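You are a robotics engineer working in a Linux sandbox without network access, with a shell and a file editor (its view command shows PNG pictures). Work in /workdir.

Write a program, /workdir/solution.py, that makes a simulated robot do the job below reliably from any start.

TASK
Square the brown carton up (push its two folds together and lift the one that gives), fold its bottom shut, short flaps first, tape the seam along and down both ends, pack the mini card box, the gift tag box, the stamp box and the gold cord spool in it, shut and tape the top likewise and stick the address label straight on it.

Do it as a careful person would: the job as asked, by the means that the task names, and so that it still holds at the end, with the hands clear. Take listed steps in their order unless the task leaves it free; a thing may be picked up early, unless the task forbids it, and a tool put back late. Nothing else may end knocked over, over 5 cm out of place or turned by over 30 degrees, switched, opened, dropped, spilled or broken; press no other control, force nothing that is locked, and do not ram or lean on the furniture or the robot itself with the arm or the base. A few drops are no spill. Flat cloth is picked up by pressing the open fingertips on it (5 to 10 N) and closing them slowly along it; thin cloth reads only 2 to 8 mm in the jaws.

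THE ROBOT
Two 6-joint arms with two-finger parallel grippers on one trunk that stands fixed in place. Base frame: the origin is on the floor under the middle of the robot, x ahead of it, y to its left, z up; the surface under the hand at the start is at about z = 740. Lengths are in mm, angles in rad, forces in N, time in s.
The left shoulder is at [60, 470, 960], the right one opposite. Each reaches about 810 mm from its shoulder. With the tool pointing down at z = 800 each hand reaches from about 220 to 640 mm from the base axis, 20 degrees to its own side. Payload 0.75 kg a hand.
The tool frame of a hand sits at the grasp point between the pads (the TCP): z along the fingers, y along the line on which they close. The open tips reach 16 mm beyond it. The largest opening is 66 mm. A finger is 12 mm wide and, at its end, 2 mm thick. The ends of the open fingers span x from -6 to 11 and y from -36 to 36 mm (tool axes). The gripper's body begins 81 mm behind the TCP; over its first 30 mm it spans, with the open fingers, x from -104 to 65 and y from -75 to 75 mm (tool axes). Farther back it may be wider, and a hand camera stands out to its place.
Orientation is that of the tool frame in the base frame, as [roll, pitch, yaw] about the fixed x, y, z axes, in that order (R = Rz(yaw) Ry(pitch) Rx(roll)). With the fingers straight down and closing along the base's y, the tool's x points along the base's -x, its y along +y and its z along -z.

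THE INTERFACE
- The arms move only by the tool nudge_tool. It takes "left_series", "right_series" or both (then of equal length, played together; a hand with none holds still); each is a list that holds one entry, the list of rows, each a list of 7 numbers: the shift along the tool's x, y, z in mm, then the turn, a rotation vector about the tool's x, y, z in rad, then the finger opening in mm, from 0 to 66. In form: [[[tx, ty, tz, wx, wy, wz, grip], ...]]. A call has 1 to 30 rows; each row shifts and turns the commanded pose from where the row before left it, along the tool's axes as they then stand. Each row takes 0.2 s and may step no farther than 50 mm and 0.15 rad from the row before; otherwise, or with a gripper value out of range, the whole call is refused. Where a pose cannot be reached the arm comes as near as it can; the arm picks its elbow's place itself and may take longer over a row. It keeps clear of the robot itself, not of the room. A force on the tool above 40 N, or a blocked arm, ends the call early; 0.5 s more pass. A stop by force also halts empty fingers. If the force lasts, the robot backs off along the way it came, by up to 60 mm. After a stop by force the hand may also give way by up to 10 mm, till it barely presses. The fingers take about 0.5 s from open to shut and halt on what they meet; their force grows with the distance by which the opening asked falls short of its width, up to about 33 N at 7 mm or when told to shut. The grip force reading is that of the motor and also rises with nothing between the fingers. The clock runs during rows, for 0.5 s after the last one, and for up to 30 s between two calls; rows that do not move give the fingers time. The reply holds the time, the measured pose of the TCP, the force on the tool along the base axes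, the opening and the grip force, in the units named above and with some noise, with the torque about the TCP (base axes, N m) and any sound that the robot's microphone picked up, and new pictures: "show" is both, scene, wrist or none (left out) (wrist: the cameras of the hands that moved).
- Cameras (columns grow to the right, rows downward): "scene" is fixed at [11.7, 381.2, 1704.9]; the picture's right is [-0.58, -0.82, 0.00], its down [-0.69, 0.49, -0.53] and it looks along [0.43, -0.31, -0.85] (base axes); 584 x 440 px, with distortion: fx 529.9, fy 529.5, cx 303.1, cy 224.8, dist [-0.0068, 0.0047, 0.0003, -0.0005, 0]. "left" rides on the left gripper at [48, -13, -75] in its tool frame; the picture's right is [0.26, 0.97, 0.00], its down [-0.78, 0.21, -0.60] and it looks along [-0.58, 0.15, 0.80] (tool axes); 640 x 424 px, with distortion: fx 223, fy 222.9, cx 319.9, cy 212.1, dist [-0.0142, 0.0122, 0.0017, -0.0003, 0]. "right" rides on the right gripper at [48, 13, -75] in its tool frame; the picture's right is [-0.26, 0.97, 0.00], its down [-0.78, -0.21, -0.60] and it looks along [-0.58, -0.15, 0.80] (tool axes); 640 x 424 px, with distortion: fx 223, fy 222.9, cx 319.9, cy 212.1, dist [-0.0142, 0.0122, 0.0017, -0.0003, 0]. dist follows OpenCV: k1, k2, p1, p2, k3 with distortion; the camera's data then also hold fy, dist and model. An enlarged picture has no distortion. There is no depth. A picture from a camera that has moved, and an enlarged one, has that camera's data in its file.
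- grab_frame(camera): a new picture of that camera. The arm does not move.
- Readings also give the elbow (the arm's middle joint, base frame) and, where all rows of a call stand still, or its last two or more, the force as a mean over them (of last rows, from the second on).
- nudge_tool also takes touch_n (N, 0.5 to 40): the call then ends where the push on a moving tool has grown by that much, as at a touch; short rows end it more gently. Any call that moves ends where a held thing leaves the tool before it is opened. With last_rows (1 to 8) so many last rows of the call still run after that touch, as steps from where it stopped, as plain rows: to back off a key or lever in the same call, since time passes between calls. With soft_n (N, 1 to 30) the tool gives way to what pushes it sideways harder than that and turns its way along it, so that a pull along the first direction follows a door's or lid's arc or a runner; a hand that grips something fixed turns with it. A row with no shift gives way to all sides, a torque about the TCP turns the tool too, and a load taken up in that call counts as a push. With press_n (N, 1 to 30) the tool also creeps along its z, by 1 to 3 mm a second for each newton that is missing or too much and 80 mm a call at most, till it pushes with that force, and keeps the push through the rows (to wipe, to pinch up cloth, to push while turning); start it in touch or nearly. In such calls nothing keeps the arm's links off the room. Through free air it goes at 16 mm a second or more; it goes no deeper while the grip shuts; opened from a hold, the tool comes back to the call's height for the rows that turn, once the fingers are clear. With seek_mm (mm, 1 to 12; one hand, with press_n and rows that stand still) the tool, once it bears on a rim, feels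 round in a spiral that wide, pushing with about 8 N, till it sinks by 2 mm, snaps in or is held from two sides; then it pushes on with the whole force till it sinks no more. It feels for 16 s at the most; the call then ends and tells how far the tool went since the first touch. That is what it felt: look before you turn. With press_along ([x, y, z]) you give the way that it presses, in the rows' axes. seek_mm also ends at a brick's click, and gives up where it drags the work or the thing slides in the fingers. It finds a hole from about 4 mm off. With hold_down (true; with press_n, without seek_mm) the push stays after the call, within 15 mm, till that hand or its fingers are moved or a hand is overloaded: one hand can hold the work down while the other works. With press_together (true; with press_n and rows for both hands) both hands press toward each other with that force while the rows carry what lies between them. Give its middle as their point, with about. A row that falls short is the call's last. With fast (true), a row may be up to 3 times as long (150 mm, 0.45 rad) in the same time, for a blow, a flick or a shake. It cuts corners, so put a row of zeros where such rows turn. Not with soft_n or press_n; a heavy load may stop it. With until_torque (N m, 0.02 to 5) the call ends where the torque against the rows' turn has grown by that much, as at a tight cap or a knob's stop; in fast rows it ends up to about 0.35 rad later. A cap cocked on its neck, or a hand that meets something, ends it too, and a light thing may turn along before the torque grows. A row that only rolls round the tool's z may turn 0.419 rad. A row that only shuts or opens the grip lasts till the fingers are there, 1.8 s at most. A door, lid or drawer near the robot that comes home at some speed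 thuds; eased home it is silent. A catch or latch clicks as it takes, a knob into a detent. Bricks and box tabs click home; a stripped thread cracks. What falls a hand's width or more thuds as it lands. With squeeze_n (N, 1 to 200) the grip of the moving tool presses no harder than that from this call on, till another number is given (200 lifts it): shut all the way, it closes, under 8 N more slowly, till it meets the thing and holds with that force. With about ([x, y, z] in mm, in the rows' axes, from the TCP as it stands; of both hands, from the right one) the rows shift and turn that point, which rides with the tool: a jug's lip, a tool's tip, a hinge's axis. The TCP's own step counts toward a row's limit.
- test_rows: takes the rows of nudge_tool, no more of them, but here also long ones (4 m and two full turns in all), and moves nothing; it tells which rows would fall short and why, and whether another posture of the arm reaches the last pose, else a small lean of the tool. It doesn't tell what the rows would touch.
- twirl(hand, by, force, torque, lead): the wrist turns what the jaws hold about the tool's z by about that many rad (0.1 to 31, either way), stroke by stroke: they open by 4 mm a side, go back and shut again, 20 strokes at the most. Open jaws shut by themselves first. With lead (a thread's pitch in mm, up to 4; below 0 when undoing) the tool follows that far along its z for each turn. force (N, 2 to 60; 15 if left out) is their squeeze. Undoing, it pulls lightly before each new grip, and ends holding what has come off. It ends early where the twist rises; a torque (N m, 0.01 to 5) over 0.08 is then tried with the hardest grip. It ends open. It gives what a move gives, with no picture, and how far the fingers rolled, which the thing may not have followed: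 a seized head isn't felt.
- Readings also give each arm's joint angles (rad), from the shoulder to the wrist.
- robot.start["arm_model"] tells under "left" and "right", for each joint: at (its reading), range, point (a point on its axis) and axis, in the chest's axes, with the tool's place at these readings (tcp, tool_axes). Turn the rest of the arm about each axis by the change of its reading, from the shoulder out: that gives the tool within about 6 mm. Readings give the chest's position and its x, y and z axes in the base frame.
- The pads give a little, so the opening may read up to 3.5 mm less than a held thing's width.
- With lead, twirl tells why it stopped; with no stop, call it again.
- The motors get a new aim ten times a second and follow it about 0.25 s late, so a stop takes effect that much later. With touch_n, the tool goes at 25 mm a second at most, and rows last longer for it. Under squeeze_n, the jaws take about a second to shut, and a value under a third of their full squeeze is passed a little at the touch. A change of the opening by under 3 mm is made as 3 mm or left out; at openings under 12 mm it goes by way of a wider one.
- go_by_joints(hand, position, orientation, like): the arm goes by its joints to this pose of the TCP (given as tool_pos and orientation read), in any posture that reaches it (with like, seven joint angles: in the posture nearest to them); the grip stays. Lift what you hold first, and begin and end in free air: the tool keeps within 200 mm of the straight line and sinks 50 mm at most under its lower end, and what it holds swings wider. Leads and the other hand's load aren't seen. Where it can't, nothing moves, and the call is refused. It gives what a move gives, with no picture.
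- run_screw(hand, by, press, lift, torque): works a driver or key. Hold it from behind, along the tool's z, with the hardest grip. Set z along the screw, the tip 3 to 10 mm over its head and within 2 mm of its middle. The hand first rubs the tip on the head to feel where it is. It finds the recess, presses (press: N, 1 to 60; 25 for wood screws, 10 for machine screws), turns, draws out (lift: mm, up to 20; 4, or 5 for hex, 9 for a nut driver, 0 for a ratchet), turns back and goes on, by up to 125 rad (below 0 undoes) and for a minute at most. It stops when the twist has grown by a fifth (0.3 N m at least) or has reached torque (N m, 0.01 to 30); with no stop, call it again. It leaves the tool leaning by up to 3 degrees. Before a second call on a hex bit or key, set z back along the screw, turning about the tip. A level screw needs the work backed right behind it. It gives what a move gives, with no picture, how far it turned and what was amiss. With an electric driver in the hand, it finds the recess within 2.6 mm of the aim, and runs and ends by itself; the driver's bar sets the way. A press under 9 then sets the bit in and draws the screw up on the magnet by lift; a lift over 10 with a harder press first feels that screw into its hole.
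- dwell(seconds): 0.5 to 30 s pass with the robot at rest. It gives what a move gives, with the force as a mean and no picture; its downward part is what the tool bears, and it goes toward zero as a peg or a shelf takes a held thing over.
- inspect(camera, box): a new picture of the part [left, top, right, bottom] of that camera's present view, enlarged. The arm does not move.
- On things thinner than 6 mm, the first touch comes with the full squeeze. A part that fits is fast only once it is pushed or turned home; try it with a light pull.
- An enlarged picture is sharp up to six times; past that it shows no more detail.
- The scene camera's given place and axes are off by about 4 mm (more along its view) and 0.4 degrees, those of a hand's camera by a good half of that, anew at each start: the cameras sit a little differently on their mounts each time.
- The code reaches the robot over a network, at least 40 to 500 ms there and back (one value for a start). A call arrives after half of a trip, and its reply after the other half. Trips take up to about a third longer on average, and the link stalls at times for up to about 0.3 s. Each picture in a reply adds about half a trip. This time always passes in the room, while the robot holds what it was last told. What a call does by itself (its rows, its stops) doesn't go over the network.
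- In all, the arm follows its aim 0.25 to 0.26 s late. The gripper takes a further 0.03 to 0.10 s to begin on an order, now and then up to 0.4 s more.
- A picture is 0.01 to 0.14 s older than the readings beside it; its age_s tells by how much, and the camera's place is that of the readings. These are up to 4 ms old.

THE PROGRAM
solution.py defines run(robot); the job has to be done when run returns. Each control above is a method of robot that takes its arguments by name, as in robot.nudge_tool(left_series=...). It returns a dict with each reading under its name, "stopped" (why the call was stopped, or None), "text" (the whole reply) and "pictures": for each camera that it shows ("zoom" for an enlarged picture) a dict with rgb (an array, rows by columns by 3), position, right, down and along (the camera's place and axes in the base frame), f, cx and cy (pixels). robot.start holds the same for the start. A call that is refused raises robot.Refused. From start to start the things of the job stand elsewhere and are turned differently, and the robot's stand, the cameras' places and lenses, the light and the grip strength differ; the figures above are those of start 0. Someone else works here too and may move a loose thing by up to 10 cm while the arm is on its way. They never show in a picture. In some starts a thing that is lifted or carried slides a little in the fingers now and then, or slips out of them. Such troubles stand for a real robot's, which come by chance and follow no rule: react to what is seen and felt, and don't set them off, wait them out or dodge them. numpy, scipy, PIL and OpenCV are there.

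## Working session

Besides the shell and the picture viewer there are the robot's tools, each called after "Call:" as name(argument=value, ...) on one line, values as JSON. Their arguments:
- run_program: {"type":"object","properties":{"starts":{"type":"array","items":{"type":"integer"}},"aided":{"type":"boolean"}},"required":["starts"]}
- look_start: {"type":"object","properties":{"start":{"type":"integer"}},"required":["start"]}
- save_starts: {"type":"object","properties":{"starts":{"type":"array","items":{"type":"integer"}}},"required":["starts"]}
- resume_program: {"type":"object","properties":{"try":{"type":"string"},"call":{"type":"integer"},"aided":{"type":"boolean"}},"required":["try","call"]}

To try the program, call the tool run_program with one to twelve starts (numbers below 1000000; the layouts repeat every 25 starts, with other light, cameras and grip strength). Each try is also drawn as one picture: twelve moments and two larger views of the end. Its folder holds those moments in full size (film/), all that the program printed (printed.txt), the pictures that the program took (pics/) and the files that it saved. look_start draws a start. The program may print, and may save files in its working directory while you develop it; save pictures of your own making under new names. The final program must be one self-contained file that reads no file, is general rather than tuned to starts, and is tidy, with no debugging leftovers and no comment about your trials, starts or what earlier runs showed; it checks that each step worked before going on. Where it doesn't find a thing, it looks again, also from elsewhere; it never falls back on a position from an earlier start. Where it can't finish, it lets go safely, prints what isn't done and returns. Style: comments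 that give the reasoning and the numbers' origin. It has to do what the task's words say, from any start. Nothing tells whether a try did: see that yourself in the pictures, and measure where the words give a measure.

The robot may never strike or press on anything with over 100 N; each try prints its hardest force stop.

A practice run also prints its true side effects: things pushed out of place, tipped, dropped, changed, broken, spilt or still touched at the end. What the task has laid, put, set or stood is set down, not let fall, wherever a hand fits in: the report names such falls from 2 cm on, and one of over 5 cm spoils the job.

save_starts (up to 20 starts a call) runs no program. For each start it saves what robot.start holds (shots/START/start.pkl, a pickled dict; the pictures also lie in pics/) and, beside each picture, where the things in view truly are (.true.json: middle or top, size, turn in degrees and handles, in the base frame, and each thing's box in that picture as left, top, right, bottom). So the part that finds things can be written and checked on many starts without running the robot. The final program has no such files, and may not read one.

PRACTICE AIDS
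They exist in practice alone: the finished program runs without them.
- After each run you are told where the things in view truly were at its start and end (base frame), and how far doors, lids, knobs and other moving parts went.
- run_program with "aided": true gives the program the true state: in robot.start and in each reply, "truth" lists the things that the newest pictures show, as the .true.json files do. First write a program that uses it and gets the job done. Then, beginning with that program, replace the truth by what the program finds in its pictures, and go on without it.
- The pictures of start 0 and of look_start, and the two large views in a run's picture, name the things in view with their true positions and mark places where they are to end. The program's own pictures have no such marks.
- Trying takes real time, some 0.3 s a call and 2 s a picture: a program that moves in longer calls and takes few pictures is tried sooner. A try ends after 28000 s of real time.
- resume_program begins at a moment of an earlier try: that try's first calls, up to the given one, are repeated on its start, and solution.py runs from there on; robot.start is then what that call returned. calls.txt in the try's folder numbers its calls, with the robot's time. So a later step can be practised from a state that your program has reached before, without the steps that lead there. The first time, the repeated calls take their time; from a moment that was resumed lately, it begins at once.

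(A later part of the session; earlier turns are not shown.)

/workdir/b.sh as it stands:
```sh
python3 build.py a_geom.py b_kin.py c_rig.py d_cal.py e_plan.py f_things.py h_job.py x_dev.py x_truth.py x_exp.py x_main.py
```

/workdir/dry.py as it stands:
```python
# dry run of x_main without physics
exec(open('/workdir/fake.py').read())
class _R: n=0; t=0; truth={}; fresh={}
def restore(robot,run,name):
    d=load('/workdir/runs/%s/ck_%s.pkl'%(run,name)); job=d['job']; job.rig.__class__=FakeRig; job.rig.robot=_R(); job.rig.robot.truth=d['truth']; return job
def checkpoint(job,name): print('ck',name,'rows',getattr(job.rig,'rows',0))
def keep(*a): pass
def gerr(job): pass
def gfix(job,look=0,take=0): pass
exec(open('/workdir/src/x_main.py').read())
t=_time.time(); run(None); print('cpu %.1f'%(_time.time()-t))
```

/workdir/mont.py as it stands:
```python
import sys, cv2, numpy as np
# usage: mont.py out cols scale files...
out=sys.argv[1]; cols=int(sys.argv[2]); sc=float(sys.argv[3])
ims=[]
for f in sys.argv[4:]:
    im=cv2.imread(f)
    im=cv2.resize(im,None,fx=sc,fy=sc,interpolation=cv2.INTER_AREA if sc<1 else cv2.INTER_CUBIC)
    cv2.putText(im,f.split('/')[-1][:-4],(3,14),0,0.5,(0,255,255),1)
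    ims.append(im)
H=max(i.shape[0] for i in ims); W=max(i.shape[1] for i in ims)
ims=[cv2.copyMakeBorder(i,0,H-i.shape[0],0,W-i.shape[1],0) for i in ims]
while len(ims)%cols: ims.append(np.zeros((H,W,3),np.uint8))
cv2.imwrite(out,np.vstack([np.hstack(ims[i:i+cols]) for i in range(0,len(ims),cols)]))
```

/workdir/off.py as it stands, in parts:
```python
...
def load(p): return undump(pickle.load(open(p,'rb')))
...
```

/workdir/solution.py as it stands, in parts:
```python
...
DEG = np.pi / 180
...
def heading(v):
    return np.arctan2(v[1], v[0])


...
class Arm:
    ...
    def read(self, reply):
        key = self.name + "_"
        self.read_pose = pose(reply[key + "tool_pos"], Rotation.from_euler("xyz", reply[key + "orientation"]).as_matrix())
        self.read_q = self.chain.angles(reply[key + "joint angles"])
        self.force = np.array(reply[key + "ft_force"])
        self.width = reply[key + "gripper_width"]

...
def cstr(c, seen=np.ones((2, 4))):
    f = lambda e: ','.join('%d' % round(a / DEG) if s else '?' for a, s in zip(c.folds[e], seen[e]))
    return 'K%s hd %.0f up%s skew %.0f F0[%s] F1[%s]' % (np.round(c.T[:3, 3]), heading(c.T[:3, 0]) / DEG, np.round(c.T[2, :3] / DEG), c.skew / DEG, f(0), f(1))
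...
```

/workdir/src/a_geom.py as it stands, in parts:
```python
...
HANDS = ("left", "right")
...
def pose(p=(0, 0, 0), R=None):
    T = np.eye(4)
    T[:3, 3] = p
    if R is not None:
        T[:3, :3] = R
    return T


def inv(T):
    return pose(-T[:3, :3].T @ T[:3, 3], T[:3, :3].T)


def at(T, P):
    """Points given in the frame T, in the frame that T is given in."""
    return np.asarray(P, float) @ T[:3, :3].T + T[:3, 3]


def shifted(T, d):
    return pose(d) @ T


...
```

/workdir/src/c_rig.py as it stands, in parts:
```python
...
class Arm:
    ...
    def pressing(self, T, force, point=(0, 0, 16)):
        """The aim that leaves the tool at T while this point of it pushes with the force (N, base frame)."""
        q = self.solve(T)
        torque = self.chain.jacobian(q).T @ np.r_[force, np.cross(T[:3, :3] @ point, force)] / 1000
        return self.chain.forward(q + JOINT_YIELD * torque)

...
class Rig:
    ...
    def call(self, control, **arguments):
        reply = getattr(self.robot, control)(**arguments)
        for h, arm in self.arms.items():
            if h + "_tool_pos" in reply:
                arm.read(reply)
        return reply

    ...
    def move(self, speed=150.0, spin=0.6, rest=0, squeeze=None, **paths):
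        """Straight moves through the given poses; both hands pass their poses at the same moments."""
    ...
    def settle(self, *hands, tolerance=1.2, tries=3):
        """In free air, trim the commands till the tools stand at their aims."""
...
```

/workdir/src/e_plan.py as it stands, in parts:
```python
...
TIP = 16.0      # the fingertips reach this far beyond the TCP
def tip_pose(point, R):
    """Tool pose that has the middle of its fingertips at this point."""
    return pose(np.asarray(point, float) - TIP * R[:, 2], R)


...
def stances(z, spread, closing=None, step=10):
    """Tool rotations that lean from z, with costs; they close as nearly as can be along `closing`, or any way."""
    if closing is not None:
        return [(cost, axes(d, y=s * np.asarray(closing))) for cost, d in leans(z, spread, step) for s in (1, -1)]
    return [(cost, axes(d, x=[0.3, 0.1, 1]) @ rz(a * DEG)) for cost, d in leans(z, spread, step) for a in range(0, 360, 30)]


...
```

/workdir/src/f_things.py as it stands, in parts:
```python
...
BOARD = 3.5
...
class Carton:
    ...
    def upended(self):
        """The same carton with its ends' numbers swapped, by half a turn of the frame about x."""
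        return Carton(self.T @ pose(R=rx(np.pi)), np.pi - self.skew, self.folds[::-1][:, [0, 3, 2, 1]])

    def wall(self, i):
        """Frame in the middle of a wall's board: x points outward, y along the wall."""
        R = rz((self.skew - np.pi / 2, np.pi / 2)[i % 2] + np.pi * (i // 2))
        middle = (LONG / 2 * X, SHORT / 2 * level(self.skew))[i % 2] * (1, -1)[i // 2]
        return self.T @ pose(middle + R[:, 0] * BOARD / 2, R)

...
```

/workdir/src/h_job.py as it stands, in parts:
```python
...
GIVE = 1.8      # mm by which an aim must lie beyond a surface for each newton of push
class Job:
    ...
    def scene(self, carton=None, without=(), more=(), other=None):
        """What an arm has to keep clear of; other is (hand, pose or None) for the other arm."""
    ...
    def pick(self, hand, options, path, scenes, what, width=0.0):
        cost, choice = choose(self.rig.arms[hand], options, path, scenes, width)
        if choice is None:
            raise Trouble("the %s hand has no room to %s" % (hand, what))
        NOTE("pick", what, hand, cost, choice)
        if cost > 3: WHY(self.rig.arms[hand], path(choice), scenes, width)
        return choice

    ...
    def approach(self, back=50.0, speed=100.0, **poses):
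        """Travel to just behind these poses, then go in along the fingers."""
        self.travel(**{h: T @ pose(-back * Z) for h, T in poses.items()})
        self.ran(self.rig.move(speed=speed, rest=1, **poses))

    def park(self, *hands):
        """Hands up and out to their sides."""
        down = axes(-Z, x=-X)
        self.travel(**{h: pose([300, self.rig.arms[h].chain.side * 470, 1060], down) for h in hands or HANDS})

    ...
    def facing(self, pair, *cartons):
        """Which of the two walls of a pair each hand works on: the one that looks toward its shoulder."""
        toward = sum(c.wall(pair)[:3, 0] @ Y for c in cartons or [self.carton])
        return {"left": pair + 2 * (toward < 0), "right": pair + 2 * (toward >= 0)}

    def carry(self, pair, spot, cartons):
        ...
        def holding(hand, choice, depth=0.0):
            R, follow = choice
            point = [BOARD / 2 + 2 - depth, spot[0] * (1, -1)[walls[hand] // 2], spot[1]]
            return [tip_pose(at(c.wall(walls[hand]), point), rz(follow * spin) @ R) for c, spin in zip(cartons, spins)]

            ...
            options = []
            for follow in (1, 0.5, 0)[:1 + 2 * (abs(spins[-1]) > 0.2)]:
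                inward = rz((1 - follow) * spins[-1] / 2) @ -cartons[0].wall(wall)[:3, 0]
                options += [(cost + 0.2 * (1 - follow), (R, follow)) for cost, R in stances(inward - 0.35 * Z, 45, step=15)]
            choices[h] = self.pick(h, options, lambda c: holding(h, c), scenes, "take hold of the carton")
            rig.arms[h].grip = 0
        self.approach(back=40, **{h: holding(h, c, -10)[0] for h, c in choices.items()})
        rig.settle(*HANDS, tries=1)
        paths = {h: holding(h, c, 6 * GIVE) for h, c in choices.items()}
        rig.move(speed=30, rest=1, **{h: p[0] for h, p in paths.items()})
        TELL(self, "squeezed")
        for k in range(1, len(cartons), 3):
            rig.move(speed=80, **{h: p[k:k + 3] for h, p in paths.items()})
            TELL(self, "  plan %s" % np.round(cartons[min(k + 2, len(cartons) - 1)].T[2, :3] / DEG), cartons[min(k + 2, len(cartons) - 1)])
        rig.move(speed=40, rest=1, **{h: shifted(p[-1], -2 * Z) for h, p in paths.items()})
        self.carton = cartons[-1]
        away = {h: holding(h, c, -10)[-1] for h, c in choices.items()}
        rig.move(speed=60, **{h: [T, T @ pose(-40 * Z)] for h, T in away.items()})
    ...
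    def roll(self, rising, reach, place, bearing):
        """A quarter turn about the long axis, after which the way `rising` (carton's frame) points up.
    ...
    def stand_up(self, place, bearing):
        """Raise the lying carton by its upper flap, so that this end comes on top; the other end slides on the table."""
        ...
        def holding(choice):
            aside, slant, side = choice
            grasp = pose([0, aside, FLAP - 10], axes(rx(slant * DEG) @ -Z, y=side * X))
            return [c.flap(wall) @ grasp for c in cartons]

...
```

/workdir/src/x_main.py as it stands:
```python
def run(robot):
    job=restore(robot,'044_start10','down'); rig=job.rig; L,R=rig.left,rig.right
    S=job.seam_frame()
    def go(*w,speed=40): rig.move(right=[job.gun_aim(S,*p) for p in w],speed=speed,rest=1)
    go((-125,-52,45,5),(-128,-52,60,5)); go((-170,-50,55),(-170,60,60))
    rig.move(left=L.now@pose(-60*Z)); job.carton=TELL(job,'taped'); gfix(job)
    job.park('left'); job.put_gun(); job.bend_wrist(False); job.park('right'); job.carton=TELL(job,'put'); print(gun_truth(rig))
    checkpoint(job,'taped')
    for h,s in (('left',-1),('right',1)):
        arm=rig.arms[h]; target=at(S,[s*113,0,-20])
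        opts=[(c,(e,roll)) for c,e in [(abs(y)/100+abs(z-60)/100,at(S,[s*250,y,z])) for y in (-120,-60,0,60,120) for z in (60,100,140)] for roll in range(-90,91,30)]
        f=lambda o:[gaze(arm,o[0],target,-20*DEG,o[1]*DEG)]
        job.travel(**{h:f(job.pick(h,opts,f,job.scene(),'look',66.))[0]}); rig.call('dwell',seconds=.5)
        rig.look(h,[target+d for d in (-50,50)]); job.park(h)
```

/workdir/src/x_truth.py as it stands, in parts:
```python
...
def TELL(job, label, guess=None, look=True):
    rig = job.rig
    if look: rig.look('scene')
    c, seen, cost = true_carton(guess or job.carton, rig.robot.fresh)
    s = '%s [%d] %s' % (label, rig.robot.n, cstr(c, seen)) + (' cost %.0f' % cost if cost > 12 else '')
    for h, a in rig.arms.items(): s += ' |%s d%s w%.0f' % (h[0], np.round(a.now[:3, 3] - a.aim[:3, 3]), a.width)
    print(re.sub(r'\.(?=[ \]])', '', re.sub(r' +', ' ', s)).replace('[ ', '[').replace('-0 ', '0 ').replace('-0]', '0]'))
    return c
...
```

View /workdir/start0/pics/000_scene.png

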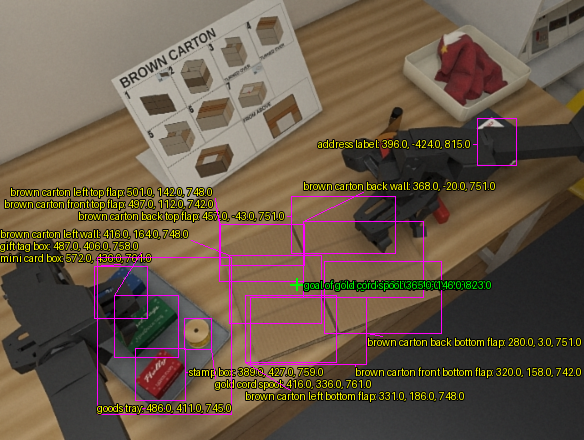

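```bash
cd /workdir && for r in 029 030 031; do echo == $r; cut -c1-170 runs/${r}_start10/printed.txt | tail -22; done; sed -n '/^def run/,$p' runs/029_start10/solution.py; python3 - <<'E'
exec(open('/workdir/off.py').read())
d=load('runs/045_start10/ck_taped.pkl'); j=d['job']
for k,v in j.things.items():
    for T,h in v: print(k,np.round(T[:3,3]),h,round(heading(T[:3,0])/DEG))
print(cstr(j.carton))
E
```

```text
== 029
over [86] K[449 -17 854] hd -81 up[17 -55 0] skew 115 F0[0,0,?,0] F1[0,?,-1,0] |l d[8 9 3] w66 |r d[6 -6 2] w0
down [88] K[451 -21 847] hd -81 up[13 -56 0] skew 113 F0[0,0,?,0] F1[0,?,-1,0] |l d[8 7 10] w65 |r d[9 -12 5] w0
turned [90] K[443 -19 823] hd -84 up[0 -57 0] skew 98 F0[0,?,0,0] F1[0,?,-1,0] |l d[-1 -1 2] w66 |r d[0 1 3] w0
== checkpoint up at call 90, t=207.6
   pick fold a flap left 6.32 (z[-0.29 -0.95 -0.14] y[ 0.29  0.05 -0.96],0,45,25)
       #0 short 2 ball[ 8 62 -86] at[560 213 802] strain 0.8[-17 63 60 -83 86 48]
       #1 short 3 ball[ 8 62 -86] at[563 193 799] strain 1.1[-18 65 56 -84 85 46]
       #2 short -1 ball[ 8 62 -86] at[560 182 798] strain 1.2[-20 66 55 -84 84 46]
       #3 short -5 ball[ 5 -3 7] at[510 76 846] strain 1.2[-21 65 56 -85 82 46]
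Traceback (most recent call last):
  File "solution.py", line 1200, in run
    P=job.plan_fold(0,A)
  File "solution.py", line 1051, in plan_fold
    paths[h] = pushing(self.pick(h, options, pushing, scenes, "fold a flap"))
                       ~~~~~~~~~^^^^^^^^^^^^^^^^^^^^^^^^^^^^^^^^^^^^^^^^^^^^
  File "solution.py", line 882, in pick
    raise Trouble("the %s hand has no room to %s" % (hand, what))
<run_path>.Trouble: the right hand has no room to fold a flap
== 030
   pick fold a flap left 4.85 (z[ 0.78 -0.59 -0.21] y[0.62 0.74 0.26],0,45,-25)
       #0 short 2 ball[-10 -8 -20] at[342 159 862] strain 0.2[ -53 30 142 163 70 -162]
       #5 short 2 ball[ -50 -9 -108] at[316 143 922] strain 0.2[ -53 33 127 162 59 -158]
       #6 short 9 ball[ -50 -9 -108] at[328 145 922] strain 0.3[ -51 34 126 164 58 -159]
       #7 short 8 ball[ -50 -9 -108] at[339 149 921] strain 0.5[ -49 34 125 166 58 -159]
   pick fold a flap right 3.38 (z[ 0.76  0.65 -0.04] y[ 0.11 -0.06  0.99],0,45,0)
       #0 short 3 ball[ 10 -8 -20] at[ 357 -115 819] strain 0.6[ 54 45 129 -166 82 -85]
       #1 short 2 ball[ 0 0 -200] at[ 226 -221 832] strain 0.3[ 56 45 126 -164 79 -86]
       #3 short 1 ball[ -8 -62 -86] at[ 322 -124 763] strain 0.2[ 57 47 120 -163 75 -87]
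       #4 short 2 ball[ -8 -62 -86] at[ 334 -115 762] strain 0.3[ 56 47 117 -163 73 -88]
   [call 95] right hand out of reach, approached as far as the arm can: row 12 (row 12: the arm would meet the robot's body; short by 11.0 mm and 0.052 rad) | the right f
   [call 96] the right forearm leant on something, up to 20 N
a15 [98] K[474 27 823] hd -86 up[0 57 0] skew 93 F0[0,0,-1,0] F1[0,?,?,?] |l d[111 164 44] w0 |r d[38 -33 10] w0
a30 [100] K[474 27 823] hd -86 up[0 57 0] skew 93 F0[0,0,-1,0] F1[0,?,?,?] |l d[115 166 42] w0 |r d[41 -32 10] w0
a50 [102] K[475 32 823] hd -87 up[0 57 0] skew 93 F0[0,0,-1,0] F1[0,?,?,?] |l d[118 175 45] w0 |r d[41 -32 11] w0
a70 [104] K[483 39 823] hd -84 up[0 57 0] skew 93 F0[0,0,-1,0] F1[0,?,?,?] |l d[121 183 48] w0 |r d[42 -35 12] w0
a90 [106] K[492 44 823] hd -80 up[0 57 0] skew 93 F0[0,0,?,0] F1[0,0,?,?] |l d[119 190 51] w0 |r d[44 -38 12] w0
a105 [108] K[496 44 823] hd -79 up[0 57 0] skew 93 F0[0,0,?,0] F1[0,0,?,?] |l d[116 196 51] w0 |r d[43 -40 12] w0
a120 [110] K[496 44 823] hd -79 up[0 57 0] skew 93 F0[0,0,?,0] F1[0,0,?,?] |l d[112 203 50] w0 |r d[43 -41 11] w0
held [112] K[496 44 823] hd -79 up[0 57 0] skew 93 F0[0,0,?,0] F1[0,0,?,?] |l d[112 203 50] w0 |r d[43 -41 11] w0
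off [114] K[496 44 823] hd -79 up[0 57 0] skew 93 F0[0,0,-1,0] F1[0,?,?,?] |l d[91 142 43] w0 |r d[35 -32 9] w0
== checkpoint short at call 115, t=237.0
== 031
free [77] K[505 54 823] hd -87 up[0 57 0] skew 93 F0[0,0,-1,0] F1[0,0,?,?] |l d[-1 0 0] w0 |r d[0 1 2] w66
== checkpoint near at call 79, t=191.6
w0 d9 [82] K[508 53 823] hd -88 up[0 57 0] skew 93 F0[0,0,-1,?] F1[0,0,?,?] |l d[6 11 4] w0 |r d[10 -10 2] w0
 up [84] K[508 52 833] hd -88 up[-5 57 0] skew 96 F0[0,0,-1,?] F1[0,0,?,?] |l d[5 10 -1] w0 |r d[8 -10 -1] w0
 off [87] K[508 48 823] hd -87 up[0 57 0] skew 93 F0[0,0,-1,0] F1[0,0,?,?] |l d[-2 1 1] w0 |r d[-1 -1 1] w0
w0 d15 [90] K[515 47 824] hd -88 up[0 57 0] skew 92 F0[0,0,-1,?] F1[0,0,?,?] |l d[10 17 3] w0 |r d[14 -16 1] w0
 up [92] K[517 43 833] hd -86 up[-6 57 0] skew 108 F0[0,0,-1,?] F1[0,0,?,?] |l d[7 13 -2] w0 |r d[13 -13 -1] w0
 off [95] K[513 34 821] hd -84 up[0 57 0] skew 103 F0[0,0,-1,0] F1[0,?,?,?] |l d[-2 0 0] w0 |r d[2 -1 0] w0
w0 d22 [98] K[522 31 824] hd -87 up[0 57 0] skew 97 F0[0,0,-1,?] F1[0,0,?,?] |l d[13 21 0] w0 |r d[21 -23 4] w0
 up [100] K[523 24 831] hd -83 up[-8 57 0] skew 122 F0[0,0,-1,0] F1[0,0,?,?] |l d[7 14 -5] w0 |r d[14 -15 5] w0
 off [103] K[511 16 815] hd -80 up[0 57 0] skew 117 F0[0,?,-1,0] F1[0,0,?,?] |l d[-1 1 1] w0 |r d[0 1 1] w0
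w30 d9 [107] K[514 12 819] hd -83 up[0 57 0] skew 109 F0[0,0,-1,0] F1[0,0,?,?] |l d[4 8 -4] w30 |r d[10 -11 7] w30
 up [109] K[512 11 833] hd -83 up[-6 57 0] skew 110 F0[0,0,-1,0] F1[0,0,?,?] |l d[4 6 -3] w30 |r d[7 -8 1] w30
 off [112] K[508 4 822] hd -84 up[0 57 0] skew 102 F0[0,?,-1,0] F1[0,?,?,0] |l d[-1 1 1] w30 |r d[0 -1 3] w30
w30 d15 [115] K[511 0 823] hd -87 up[0 57 0] skew 96 F0[0,0,-1,?] F1[0,0,?,0] |l d[8 14 0] w30 |r d[15 -19 3] w30
 up [117] K[511 0 833] hd -87 up[-6 57 0] skew 107 F0[0,0,-1,0] F1[0,0,?,?] |l d[8 14 -4] w30 |r d[11 -12 1] w30
 off [120] K[507 -8 821] hd -85 up[0 57 0] skew 105 F0[0,0,-1,0] F1[0,?,?,0] |l d[-1 -2 0] w30 |r d[0 2 0] w30
w30 d22 [123] K[516 -12 822] hd -89 up[0 57 0] skew 100 F0[0,0,-1,?] F1[0,0,?,0] |l d[15 22 -1] w30 |r d[19 -24 5] w30
 up [125] K[516 -18 832] hd -87 up[-8 57 0] skew 123 F0[0,0,-1,0] F1[0,0,?,?] |l d[11 15 -3] w30 |r d[12 -15 3] w30
 off [128] K[510 -27 814] hd -88 up[0 57 0] skew 118 F0[0,0,-1,0] F1[0,?,?,0] |l d[-1 -1 0] w30 |r d[0 2 1] w30
def run(robot):
    job=restore(robot,'027_start10','open'); rig=job.rig
    L=rig.left.now
    rig.move(left=[shifted(L,[-3,0,3]),shifted(L,[-60,0,60])],right=rig.right.aim@pose(-40*Z),speed=60)
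    job.carton=TELL(job,'free')
    job.turn(0,-90*DEG,[450,-20],-90*DEG)
    checkpoint(job,'up')
    A=[-10,15,30,50,70,90,105,120]
    P=job.plan_fold(0,A)
    rig.left.grip=rig.right.grip=0
    job.approach(**{h:p[0] for h,p in P.items()})
    for k in range(1,len(A)):
        rig.move(speed=50,rest=2,**{h:p[k] for h,p in P.items()}); TELL(job,'a%d'%A[k])
    rig.call('dwell',seconds=4); TELL(job,'held')
    rig.move(speed=80,rest=2,**{h:p[-1]@pose(-90*Z) for h,p in P.items()}); job.carton=TELL(job,'off')
    rig.look('scene',box_corners(job.carton.boxes()))
    checkpoint(job,'short')
table [600.   0. 640.] [ 900. 1500.  100.] 0
stand [-60.   0. 420.] [240. 640. 420.] 0
leaflet [888.  -3. 888.] [230. 170.   5.] -89
tray [498. 295. 760.] [ 95. 135.  20.] -90
feeder [ 473. -495.  779.] [60. 59. 39.] -90
gun [ 560. -335.  770.] [55.  54.5 29.5] 0
gun [ 642. -380.  768.] [36.5 27.  28. ] 0
gun [ 434. -362.  769.] [71. 12. 18.] 0
K[429. -13. 871.] hd -34 up[ 0.  0. 57.] skew 92 F0[90,90,90,90] F1[0,-3,0,5]
```

View /workdir/runs/045_start10/pics/292_scene.png

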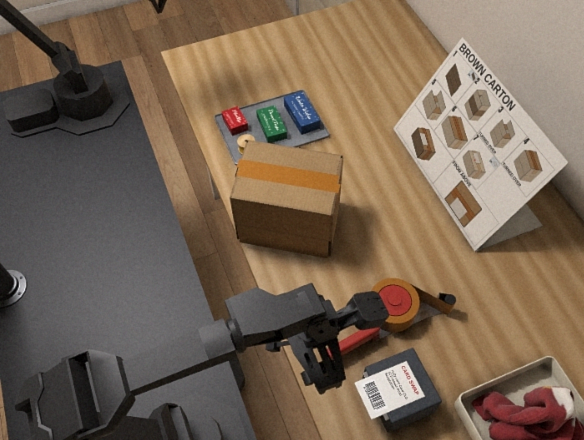

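```bash
cd /workdir && python3 - <<'E'
s=open('src/h_job.py').read()
old=s[s.index("        paths = {h: holding(h, c, 6 * GIVE)"):s.index("        rig.move(speed=30, rest=1, **{h: p[0] for h, p in paths.items()})")]
new='''        paths = {h: [rig.arms[h].pressing(T, -7 * c.wall(walls[h])[:3, 0]) for T, c in zip(holding(h, choice), cartons)]
                 for h, choice in choices.items()}
'''
s=s.replace(old,new)
open('src/h_job.py','w').write(s)
open('src/x_main.py','w').write('''def run(robot):
    job=restore(robot,'045_start10','taped'); rig=job.rig; L,R=rig.left,rig.right
    job.carton=job.carton.upended()
    print(cstr(job.carton))
    near=-np.sign(job.carton.T[0,1])*Y
    job.roll(near,35,np.array([480,-10]),-90*DEG)
    checkpoint(job,'lying')
    job.park('left')
    job.stand_up(np.array([430,0]),-90*DEG)
    job.park()
    job.carton=TELL(job,'parked')
    checkpoint(job,'open2')
''')
E
sh b.sh; python3 dry.py
```

```text
K[429. -13. 871.] hd -34 up[  0.  -0. -57.] skew 88 F0[0,5,0,-3] F1[90,90,90,90]
   roll [-0.   34.49 -9.63] 58.00
   pick take hold of the carton left 0.94 (z[ 0.23 -0.9  -0.37] y[-0.97 -0.18 -0.18],0)
   pick take hold of the carton right 0.97 (z[-0.28  0.82 -0.5 ] y[0.17 0.56 0.81],0)
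ck lying rows 103
   pick take the carton by a flap right 5.03 (0,30,-1)
       #0 short 10 ball[ 0 0 -200] at[ 148 -136 886] strain 0.0[ 75 37 120 -134 78 71]
       #1 short 6 ball[ 0 0 -200] at[ 187 -113 889] strain 0.0[ 70 40 112 -138 73 69]
  !! jump right [ 60.  20. 100. -84.  21.  26.] [ 57.  21.  96. -63.  19.   7.]
ck open2 rows 261
cpu 2.4
```

```bash
cd /workdir && sed -i 's/\[480,-10\]/[505,-10]/' src/x_main.py && sh b.sh && python3 dry.py
```

```text
K[429. -13. 871.] hd -34 up[  0.  -0. -57.] skew 88 F0[0,5,0,-3] F1[90,90,90,90]
   roll [-0.   34.49 -9.63] 58.00
   pick take hold of the carton left 0.95 (z[ 0.23 -0.9  -0.37] y[-0.97 -0.18 -0.18],0)
   pick take hold of the carton right 0.96 (z[-0.28  0.82 -0.5 ] y[0.17 0.56 0.81],0)
ck lying rows 102
   pick take the carton by a flap right 5.02 (0,30,-1)
       #0 short 10 ball[ 0 0 -200] at[ 173 -136 886] strain 0.0[ 71 38 118 -137 76 72]
  !! jump right [  60.   22.  101. -101.   24.   40.] [ 58.  21.  98. -83.  20.  23.]
ck open2 rows 261
cpu 2.0
```

Call:
resume_program(try="045_start10", call=245, aided=true)

```text
start 10: the program crashed; ended at 482 s after 19 calls; force stops 1, the hardest at 40 N; side effects: swap front bottom is still touched; picture: runs/046_start10/film.png
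truly, at the start (base frame, mm): brown carton middle [498.0, 40.0, 742.0], turned -90.0 degrees; mini card box middle [588.0, 295.0, 761.0], turned -88.0 degrees; brown carton inside top [453.0, 40.0, 823.0], turned -90.0 degrees; gift tag box middle [498.0, 290.0, 758.0], turned -93.0 degrees; stamp box middle [410.0, 338.0, 759.0], turned -86.0 degrees; gold cord spool middle [410.0, 243.0, 761.0], turned 90.0 degrees; address label middle [447.0, -495.0, 815.0], turned -90.0 degrees; goods tray middle [498.0, 295.0, 745.0], turned -90.0 degrees; brown carton back bottom flap middle [407.0, -120.0, 751.0], turned to 0.0 degrees (shut 90.0, open 0.0); brown carton right bottom flap middle [411.0, -150.0, 745.0], turned to -0.0 degrees (shut 90.0, open 0.0); brown carton front bottom flap middle [407.0, 40.0, 742.0], turned to 0.0 degrees (shut 90.0, open 0.0); brown carton left bottom flap middle [411.0, 70.0, 748.0], turned to 0.0 degrees (shut 90.0, open 0.0); brown carton back wall middle [498.0, -120.0, 751.0], turned to 178.0 degrees (shut 90.0, open 0.0); brown carton right wall middle [498.0, -150.0, 745.0], turned to 2.0 degrees (shut 90.0, open 0.0); brown carton left wall middle [498.0, 70.0, 748.0], turned to 2.0 degrees (shut 90.0, open 0.0); brown carton back top flap middle [589.0, -120.0, 751.0], turned to 0.0 degrees (shut 90.0, open 0.0)
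truly, at the end (base frame, mm): brown carton middle [429.0, -94.0, 906.0], turned -75.0 degrees; mini card box middle [588.0, 295.0, 761.0], turned -88.0 degrees; brown carton inside top [514.0, -91.0, 944.0], turned -75.0 degrees; gift tag box middle [498.0, 290.0, 758.0], turned -93.0 degrees; stamp box middle [410.0, 338.0, 759.0], turned -86.0 degrees; gold cord spool middle [410.0, 243.0, 761.0], turned 90.0 degrees; address label middle [447.0, -495.0, 815.0], turned -90.0 degrees; brown carton right bottom flap middle [529.0, -150.0, 914.0], turned to 90.0 degrees (shut 90.0, open 0.0); brown carton right wall middle [533.0, -163.0, 853.0], turned to 92.3 degrees (shut 90.0, open 0.0); brown carton front bottom flap middle [475.0, -105.0, 950.0], turned to 90.3 degrees (shut 90.0, open 0.0); brown carton back bottom flap middle [553.0, -77.0, 951.0], turned to 90.3 degrees (shut 90.0, open 0.0); brown carton right top flap middle [520.0, -124.0, 777.0], turned to 1.2 degrees (shut 90.0, open 0.0); brown carton back wall middle [584.0, -43.0, 906.0], turned to 87.7 degrees (shut 90.0, open 0.0); brown carton left bottom flap middle [498.0, -28.0, 981.0], turned to 90.2 degrees (shut 90.0, open 0.0); red tape gun middle [512.0, -335.0, 769.0], turned 8.0 degrees; brown carton front top flap middle [414.0, -53.0, 826.0], turned to -1.4 degrees (shut 90.0, open 0.0)
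truly, parts that move: brown carton back bottom flap turns from 90 (shut) to 0 (open) degrees: 0 at the start, 0 to 90.3 on the way, 90.3 at the end; brown carton right bottom flap turns from 90 (shut) to 0 (open) degrees: -0 at the start, -0 to 90 on the way, 90 at the end; brown carton front bottom flap turns from 90 (shut) to 0 (open) degrees: 0 at the start, 0 to 90.3 on the way, 90.3 at the end; brown carton left bottom flap turns from 90 (shut) to 0 (open) degrees: 0 at the start, 0 to 90.2 on the way, 90.2 at the end; brown carton back wall turns from 90 (shut) to 0 (open) degrees: 178 at the start, 87.7 to 178 on the way, 87.7 at the end; brown carton right wall turns from 90 (shut) to 0 (open) degrees: 2 at the start, 2 to 92.3 on the way, 92.3 at the end; brown carton left wall turns from 90 (shut) to 0 (open) degrees: 2 at the start, 2 to 92.3 on the way, 92.3 at the end; brown carton back top flap turns from 90 (shut) to 0 (open) degrees: 0 at the start, 0 to 0 on the way, 0 at the end
K[429. -13. 871.] hd -34 up[  0.  -0. -57.] skew 88 F0[0,5,0,-3] F1[90,90,90,90]
   roll [-0.   34.49 -9.63] 58.00
   pick take hold of the carton left 0.95 (z[ 0.23 -0.9  -0.37] y[-0.97 -0.18 -0.18],0)
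   pick take hold of the carton right 0.96 (z[-0.28  0.82 -0.5 ] y[0.17 0.56 0.81],0)
squeezed [250] K[422 -16 871] hd -36 up[0 0 -57] skew 88 F0[0,?,0,?] F1[90,90,90,90] |l d[-15 -4 -2] w0 |r d[22 -25 0] w0
 plan [0 28 -50] [252] K[383 -7 871] hd -65 up[0 0 -57] skew 88 F0[0,1,?,?] F1[90,90,90,90] |l d[-1 0 0] w0 |r d[0 -2 0] w0
 plan [0 49 -30] [254] K[383 -7 871] hd -65 up[0 0 -57] skew 88 F0[0,1,?,?] F1[90,90,90,90] |l d[0 1 1] w0 |r d[0 -2 1] w0
 plan [0 56 -13] [256] K[442 -13 870] hd -69 up[0 2 -57] skew 88 F0[3,-2,?,?] F1[90,90,90,90] |l d[6 -1 28] w0 |r d[4 2 26] w0
 plan [0 57 0] [258] K[475 -9 880] hd -70 up[0 12 -56] skew 88 F0[3,-1,-10,?] F1[90,90,90,90] |l d[20 8 55] w0 |r d[14 6 64] w0
   [call 259] stopped in row 2 (left hand): the force on the tool passed its limit at 40 N (the readings are from after the stop); the commanded pose is now the measured one
stopped: stopped in row 2 (left hand): the force on the tool passed its limit at 40 N (the readings are from after the stop); the commanded pose is now the measured one
turned [263] K[506 -68 906] hd -74 up[-27 1 -51] skew 88 F0[?,-1,?,?] F1[90,90,90,90] |l d[5 2 13] w0 |r d[8 -4 23] w0
== checkpoint lying at call 263, t=477.4
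Traceback (most recent call last):
  File "solution.py", line 1461, in run
    job.stand_up(np.array([430,0]),-90*DEG)
    ~~~~~~~~~~~~^^^^^^^^^^^^^^^^^^^^^^^^^^^
  File "solution.py", line 1101, in stand_up
    choice = self.pick("right", options, path, scenes[:1] + scenes, "take the carton by a flap", 30.0)
  File "solution.py", line 921, in pick
    raise Trouble("the %s hand has no room to %s" % (hand, what))
<run_path>.Trouble: the right hand has no room to take the carton by a flap
```

```bash
cd /workdir && ls runs/046_start10/pics | head -30; python3 mont.py v/m.png 3 0.8 $(ls runs/046_start10/pics/*scene.png | head -6)
```

```text
294_scene.json
294_scene.png
299_scene.json
299_scene.png
301_scene.json
301_scene.png
303_scene.json
303_scene.png
305_scene.json
305_scene.png
307_scene.json
307_scene.png
312_scene.json
312_scene.png
```

View /workdir/v/m.png

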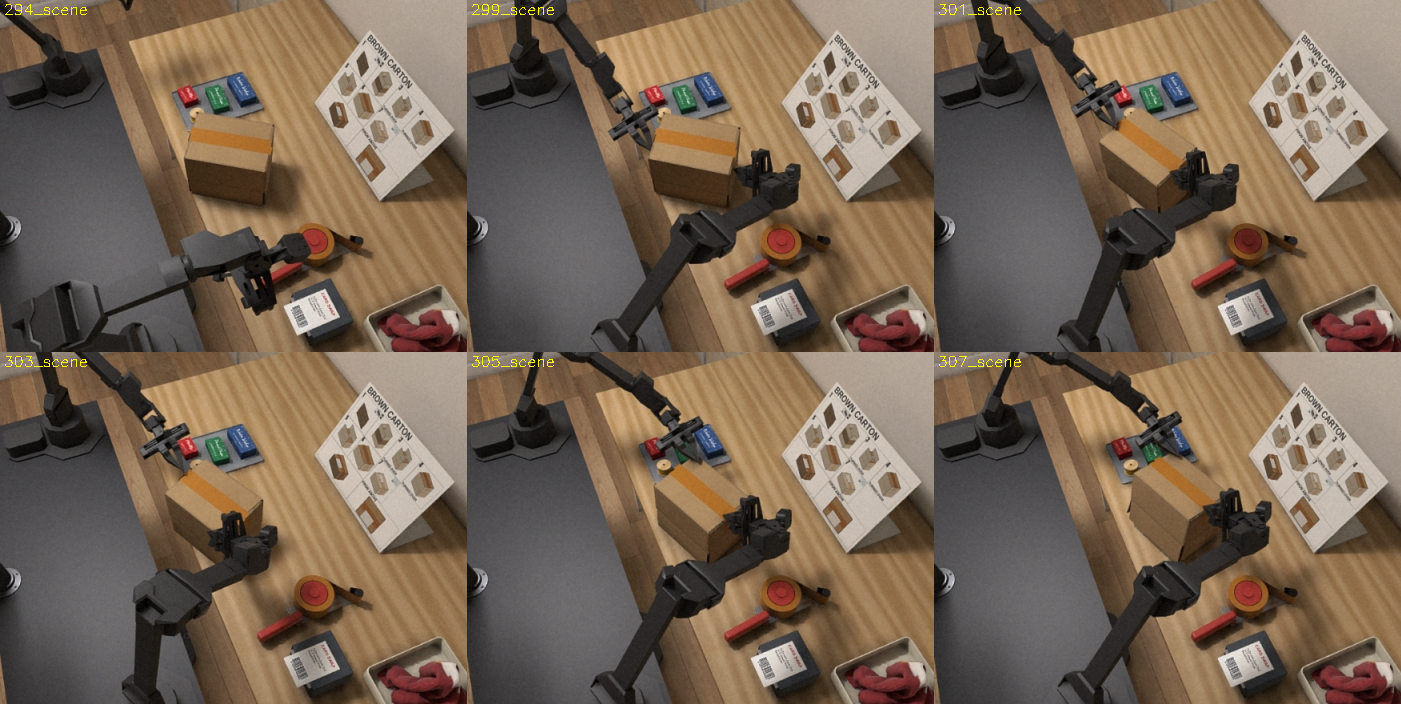

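```bash
cd /workdir && cat > src/x_main.py <<'E'
def run(robot):
    job=restore(robot,'045_start10','taped'); rig=job.rig; L,R=rig.left,rig.right
    job.carton=job.carton.upended()
    def trial(name,pair,spot,force,down,width=0,spread=30,up=(12,24)):
        c=job.carton; walls=job.facing(pair); P={}
        for h,w in walls.items():
            n=c.wall(w)[:3,0]
            f=lambda Rm,d=0: tip_pose(at(c.wall(w),[BOARD/2+2+d,spot[0]*(1,-1)[w//2],spot[1]]),Rm)
            Rm=job.pick(h,stances(-n-down*Z,spread,closing=np.cross(Z,n) if width else None,step=10),lambda r:[f(r)],job.scene(),name,float(width))
            P[h]=(f(Rm,10),f(Rm),n); rig.arms[h].grip=width
        job.approach(back=40,**{h:p[0] for h,p in P.items()}); rig.settle(*HANDS,tries=1)
        def go(z,rest=1): rig.move(speed=30,rest=rest,**{h:rig.arms[h].pressing(shifted(p[1],z*Z),-force*p[2]) for h,p in P.items()})
        def say(l):
            k=TELL(job,l); print('      tips',*[np.round(at(inv(k.wall(walls[h])),at(rig.arms[h].now,TIP*Z))) for h in HANDS],'t%.1f'%rig.robot.t); return k
        go(0); say(name)
        for z in up: go(z); say(' up%d'%z)
        rig.call('dwell',seconds=3); say(' later')
        k=say(' again'); go(up[-1]-(k.T[2,3]-c.T[2,3]))
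        rig.move(speed=60,**{h:[shifted(rig.arms[h].now,15*p[2]),shifted(rig.arms[h].now,15*p[2])@pose(-40*Z)] for h,p in P.items()})
        job.carton=TELL(job,' off')
    trial('short',0,(0,-10),7,0.35,spread=50)
    checkpoint(job,'a')
    trial('long',1,(0,-10),7,0.3,spread=40)
    trial('longfork',1,(0,-10),7,0.3,width=60,spread=40)
E
sh b.sh; sed -i 's/^def gerr(job): pass/def gerr(job): pass/' dry.py; python3 dry.py 2>&1 | grep -v tips
```

```text
   pick short left 0.18 z[ 0.8  -0.5  -0.33] y[ 0.12 -0.41  0.91]
   pick short right 1.91 z[-0.23  0.76 -0.6 ] y[0.19 0.64 0.74]
ck a rows 81
   pick long left 0.36 z[-0.41 -0.82 -0.4 ] y[-0.82  0.52 -0.24]
   pick long right 0.25 z[ 0.44  0.88 -0.17] y[ 0.86 -0.47 -0.21]
   pick longfork left 0.16 z[-0.41 -0.82 -0.4 ] y[-0.89  0.46 -0.05]
   pick longfork right 0.13 z[ 0.39  0.86 -0.34] y[ 0.9  -0.43 -0.06]
cpu 0.7
```

Call:
resume_program(try="045_start10", call=245, aided=true)

```text
start 10: the program ran to its end; ended at 529 s after 47 calls; force stops 0; side effects: none; picture: runs/047_start10/film.png
truly, at the start (base frame, mm): brown carton middle [498.0, 40.0, 742.0], turned -90.0 degrees; mini card box middle [588.0, 295.0, 761.0], turned -88.0 degrees; brown carton inside top [453.0, 40.0, 823.0], turned -90.0 degrees; gift tag box middle [498.0, 290.0, 758.0], turned -93.0 degrees; stamp box middle [410.0, 338.0, 759.0], turned -86.0 degrees; gold cord spool middle [410.0, 243.0, 761.0], turned 90.0 degrees; address label middle [447.0, -495.0, 815.0], turned -90.0 degrees; goods tray middle [498.0, 295.0, 745.0], turned -90.0 degrees; brown carton back bottom flap middle [407.0, -120.0, 751.0], turned to 0.0 degrees (shut 90.0, open 0.0); brown carton right bottom flap middle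 [411.0, -150.0, 745.0], turned to -0.0 degrees (shut 90.0, open 0.0); brown carton front bottom flap middle [407.0, 40.0, 742.0], turned to 0.0 degrees (shut 90.0, open 0.0); brown carton left bottom flap middle [411.0, 70.0, 748.0], turned to 0.0 degrees (shut 90.0, open 0.0); brown carton back wall middle [498.0, -120.0, 751.0], turned to 178.0 degrees (shut 90.0, open 0.0); brown carton right wall middle [498.0, -150.0, 745.0], turned to 2.0 degrees (shut 90.0, open 0.0); brown carton left wall middle [498.0, 70.0, 748.0], turned to 2.0 degrees (shut 90.0, open 0.0); brown carton back top flap middle [589.0, -120.0, 751.0], turned to 0.0 degrees (shut 90.0, open 0.0)
truly, at the end (base frame, mm): brown carton middle [376.0, -88.0, 871.0], turned -29.0 degrees; mini card box middle [588.0, 295.0, 761.0], turned -88.0 degrees; brown carton inside top [416.0, -17.0, 916.0], turned -29.0 degrees; gift tag box middle [498.0, 290.0, 758.0], turned -93.0 degrees; stamp box middle [410.0, 338.0, 759.0], turned -86.0 degrees; gold cord spool middle [410.0, 243.0, 761.0], turned 90.0 degrees; address label middle [447.0, -495.0, 815.0], turned -90.0 degrees; brown carton back wall middle [450.0, 58.0, 871.0], turned to 87.8 degrees (shut 90.0, open 0.0); brown carton front bottom flap middle [396.0, -52.0, 922.0], turned to 90.2 degrees (shut 90.0, open 0.0); brown carton back bottom flap middle [431.0, 23.0, 922.0], turned to 90.2 degrees (shut 90.0, open 0.0); brown carton front top flap middle [376.0, -88.0, 780.0], turned to -0.3 degrees (shut 90.0, open 0.0); brown carton back top flap middle [450.0, 57.0, 780.0], turned to 1.0 degrees (shut 90.0, open 0.0); brown carton left bottom flap middle [352.0, 21.0, 918.0], turned to 89.9 degrees (shut 90.0, open 0.0); brown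 carton right bottom flap middle [475.0, -51.0, 918.0], turned to 89.9 degrees (shut 90.0, open 0.0); brown carton left wall middle [316.0, 39.0, 871.0], turned to 92.2 degrees (shut 90.0, open 0.0); brown carton right wall middle [511.0, -69.0, 871.0], turned to 92.2 degrees (shut 90.0, open 0.0)
truly, parts that move: brown carton back bottom flap turns from 90 (shut) to 0 (open) degrees: 0 at the start, 0 to 90.3 on the way, 90.2 at the end; brown carton right bottom flap turns from 90 (shut) to 0 (open) degrees: -0 at the start, -0 to 90 on the way, 89.9 at the end; brown carton front bottom flap turns from 90 (shut) to 0 (open) degrees: 0 at the start, 0 to 90.3 on the way, 90.2 at the end; brown carton left bottom flap turns from 90 (shut) to 0 (open) degrees: 0 at the start, 0 to 90 on the way, 89.9 at the end; brown carton back wall turns from 90 (shut) to 0 (open) degrees: 178 at the start, 87.8 to 178 on the way, 87.8 at the end; brown carton right wall turns from 90 (shut) to 0 (open) degrees: 2 at the start, 2 to 92.2 on the way, 92.2 at the end; brown carton left wall turns from 90 (shut) to 0 (open) degrees: 2 at the start, 2 to 92.2 on the way, 92.2 at the end; brown carton back top flap turns from 90 (shut) to 0 (open) degrees: 0 at the start, -0.3 to 1.1 on the way, 1 at the end
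 871] hd -40 up[0 0 -57] skew 88 F0[0,?,0,?] F1[90,90,90,90] |l d[-10 -3 -5] w0 |r d[24 -28 -3] w0
      tips [ -1. -14. -33.] [ 11.  -8. -31.] t471.7
 off [260] K[424 -6 871] hd -40 up[0 0 -57] skew 88 F0[0,?,0,?] F1[90,90,90,90] |l d[2 0 1] w0 |r d[1 -2 -2] w0
== checkpoint a at call 260, t=475.6
   pick long left 0.65 z[-0.32 -0.89 -0.33] y[-0.89  0.4  -0.23]
   pick long right 0.32 z[ 0.75  0.63 -0.22] y[ 0.62 -0.78 -0.11]
long [266] K[421 -8 871] hd -39 up[0 0 -57] skew 88 F0[?,-1,?,1] F1[90,90,90,90] |l d[22 24 -5] w0 |r d[-2 -3 -3] w0
      tips [ 8.  0. -6.] [  1.   1. -12.] t490.4
 up12 [268] K[418 -8 877] hd -35 up[0 4 -57] skew 88 F0[?,-1,?,1] F1[90,90,90,90] |l d[21 24 -7] w0 |r d[1 -5 -4] w0
      tips [  8.   9. -16.] [  0.   1. -12.] t491.9
 up24 [270] K[417 -10 885] hd -35 up[0 7 -57] skew 88 F0[?,-1,?,1] F1[90,90,90,90] |l d[20 25 -9] w0 |r d[1 -5 -3] w0
      tips [  8.   8. -23.] [ -0.   1. -12.] t493.4
 later [272] K[417 -10 885] hd -35 up[0 7 -57] skew 88 F0[?,-1,?,1] F1[90,90,90,90] |l d[20 25 -9] w0 |r d[1 -5 -4] w0
      tips [  8.   8. -23.] [ -0.   1. -12.] t497.2
 again [273] K[417 -10 885] hd -35 up[0 7 -57] skew 88 F0[?,-1,?,1] F1[90,90,90,90] |l d[20 25 -9] w0 |r d[1 -5 -4] w0
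      tips [  8.   8. -23.] [ -0.   1. -12.] t497.2
 off [276] K[417 -13 871] hd -35 up[0 0 -57] skew 88 F0[?,-1,?,1] F1[90,90,90,90] |l d[-1 1 -4] w0 |r d[0 0 1] w0
   pick longfork left 0.13 z[-0.41 -0.82 -0.39] y[-0.88  0.47 -0.05]
   pick longfork right 0.31 z[ 0.39  0.85 -0.34] y[ 0.9  -0.44 -0.06]
longfork [282] K[414 -13 871] hd -28 up[0 0 -57] skew 88 F0[?,0,?,1] F1[90,90,90,90] |l d[23 22 -5] w60 |r d[1 -6 -10] w60
      tips [ 7. 13. -6.] [ 3.  4. -6.] t517.7
 up12 [284] K[414 -12 871] hd -28 up[0 0 -57] skew 88 F0[?,0,?,1] F1[90,90,90,90] |l d[22 23 -5] w60 |r d[1 -6 -9] w60
      tips [  7.  12. -18.] [  2.   3. -18.] t519.2
 up24 [286] K[414 -13 871] hd -28 up[0 0 -57] skew 88 F0[?,0,?,1] F1[90,90,90,90] |l d[22 22 -3] w60 |r d[2 -6 -7] w60
      tips [  7.  13. -32.] [  2.   2. -32.] t520.7
 later [288] K[414 -13 871] hd -28 up[0 0 -57] skew 88 F0[?,0,?,1] F1[90,90,90,90] |l d[22 22 -3] w60 |r d[2 -6 -7] w60
      tips [  7.  13. -32.] [  3.   2. -32.] t524.6
 again [289] K[414 -13 871] hd -28 up[0 0 -57] skew 88 F0[?,0,?,1] F1[90,90,90,90] |l d[22 22 -3] w60 |r d[2 -6 -7] w60
      tips [  7.  13. -32.] [  3.   2. -32.] t524.6
 off [292] K[413 -15 871] hd -29 up[0 0 -57] skew 88 F0[?,0,?,1] F1[90,90,90,90] |l d[0 1 -2] w60 |r d[0 1 0] w60
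```

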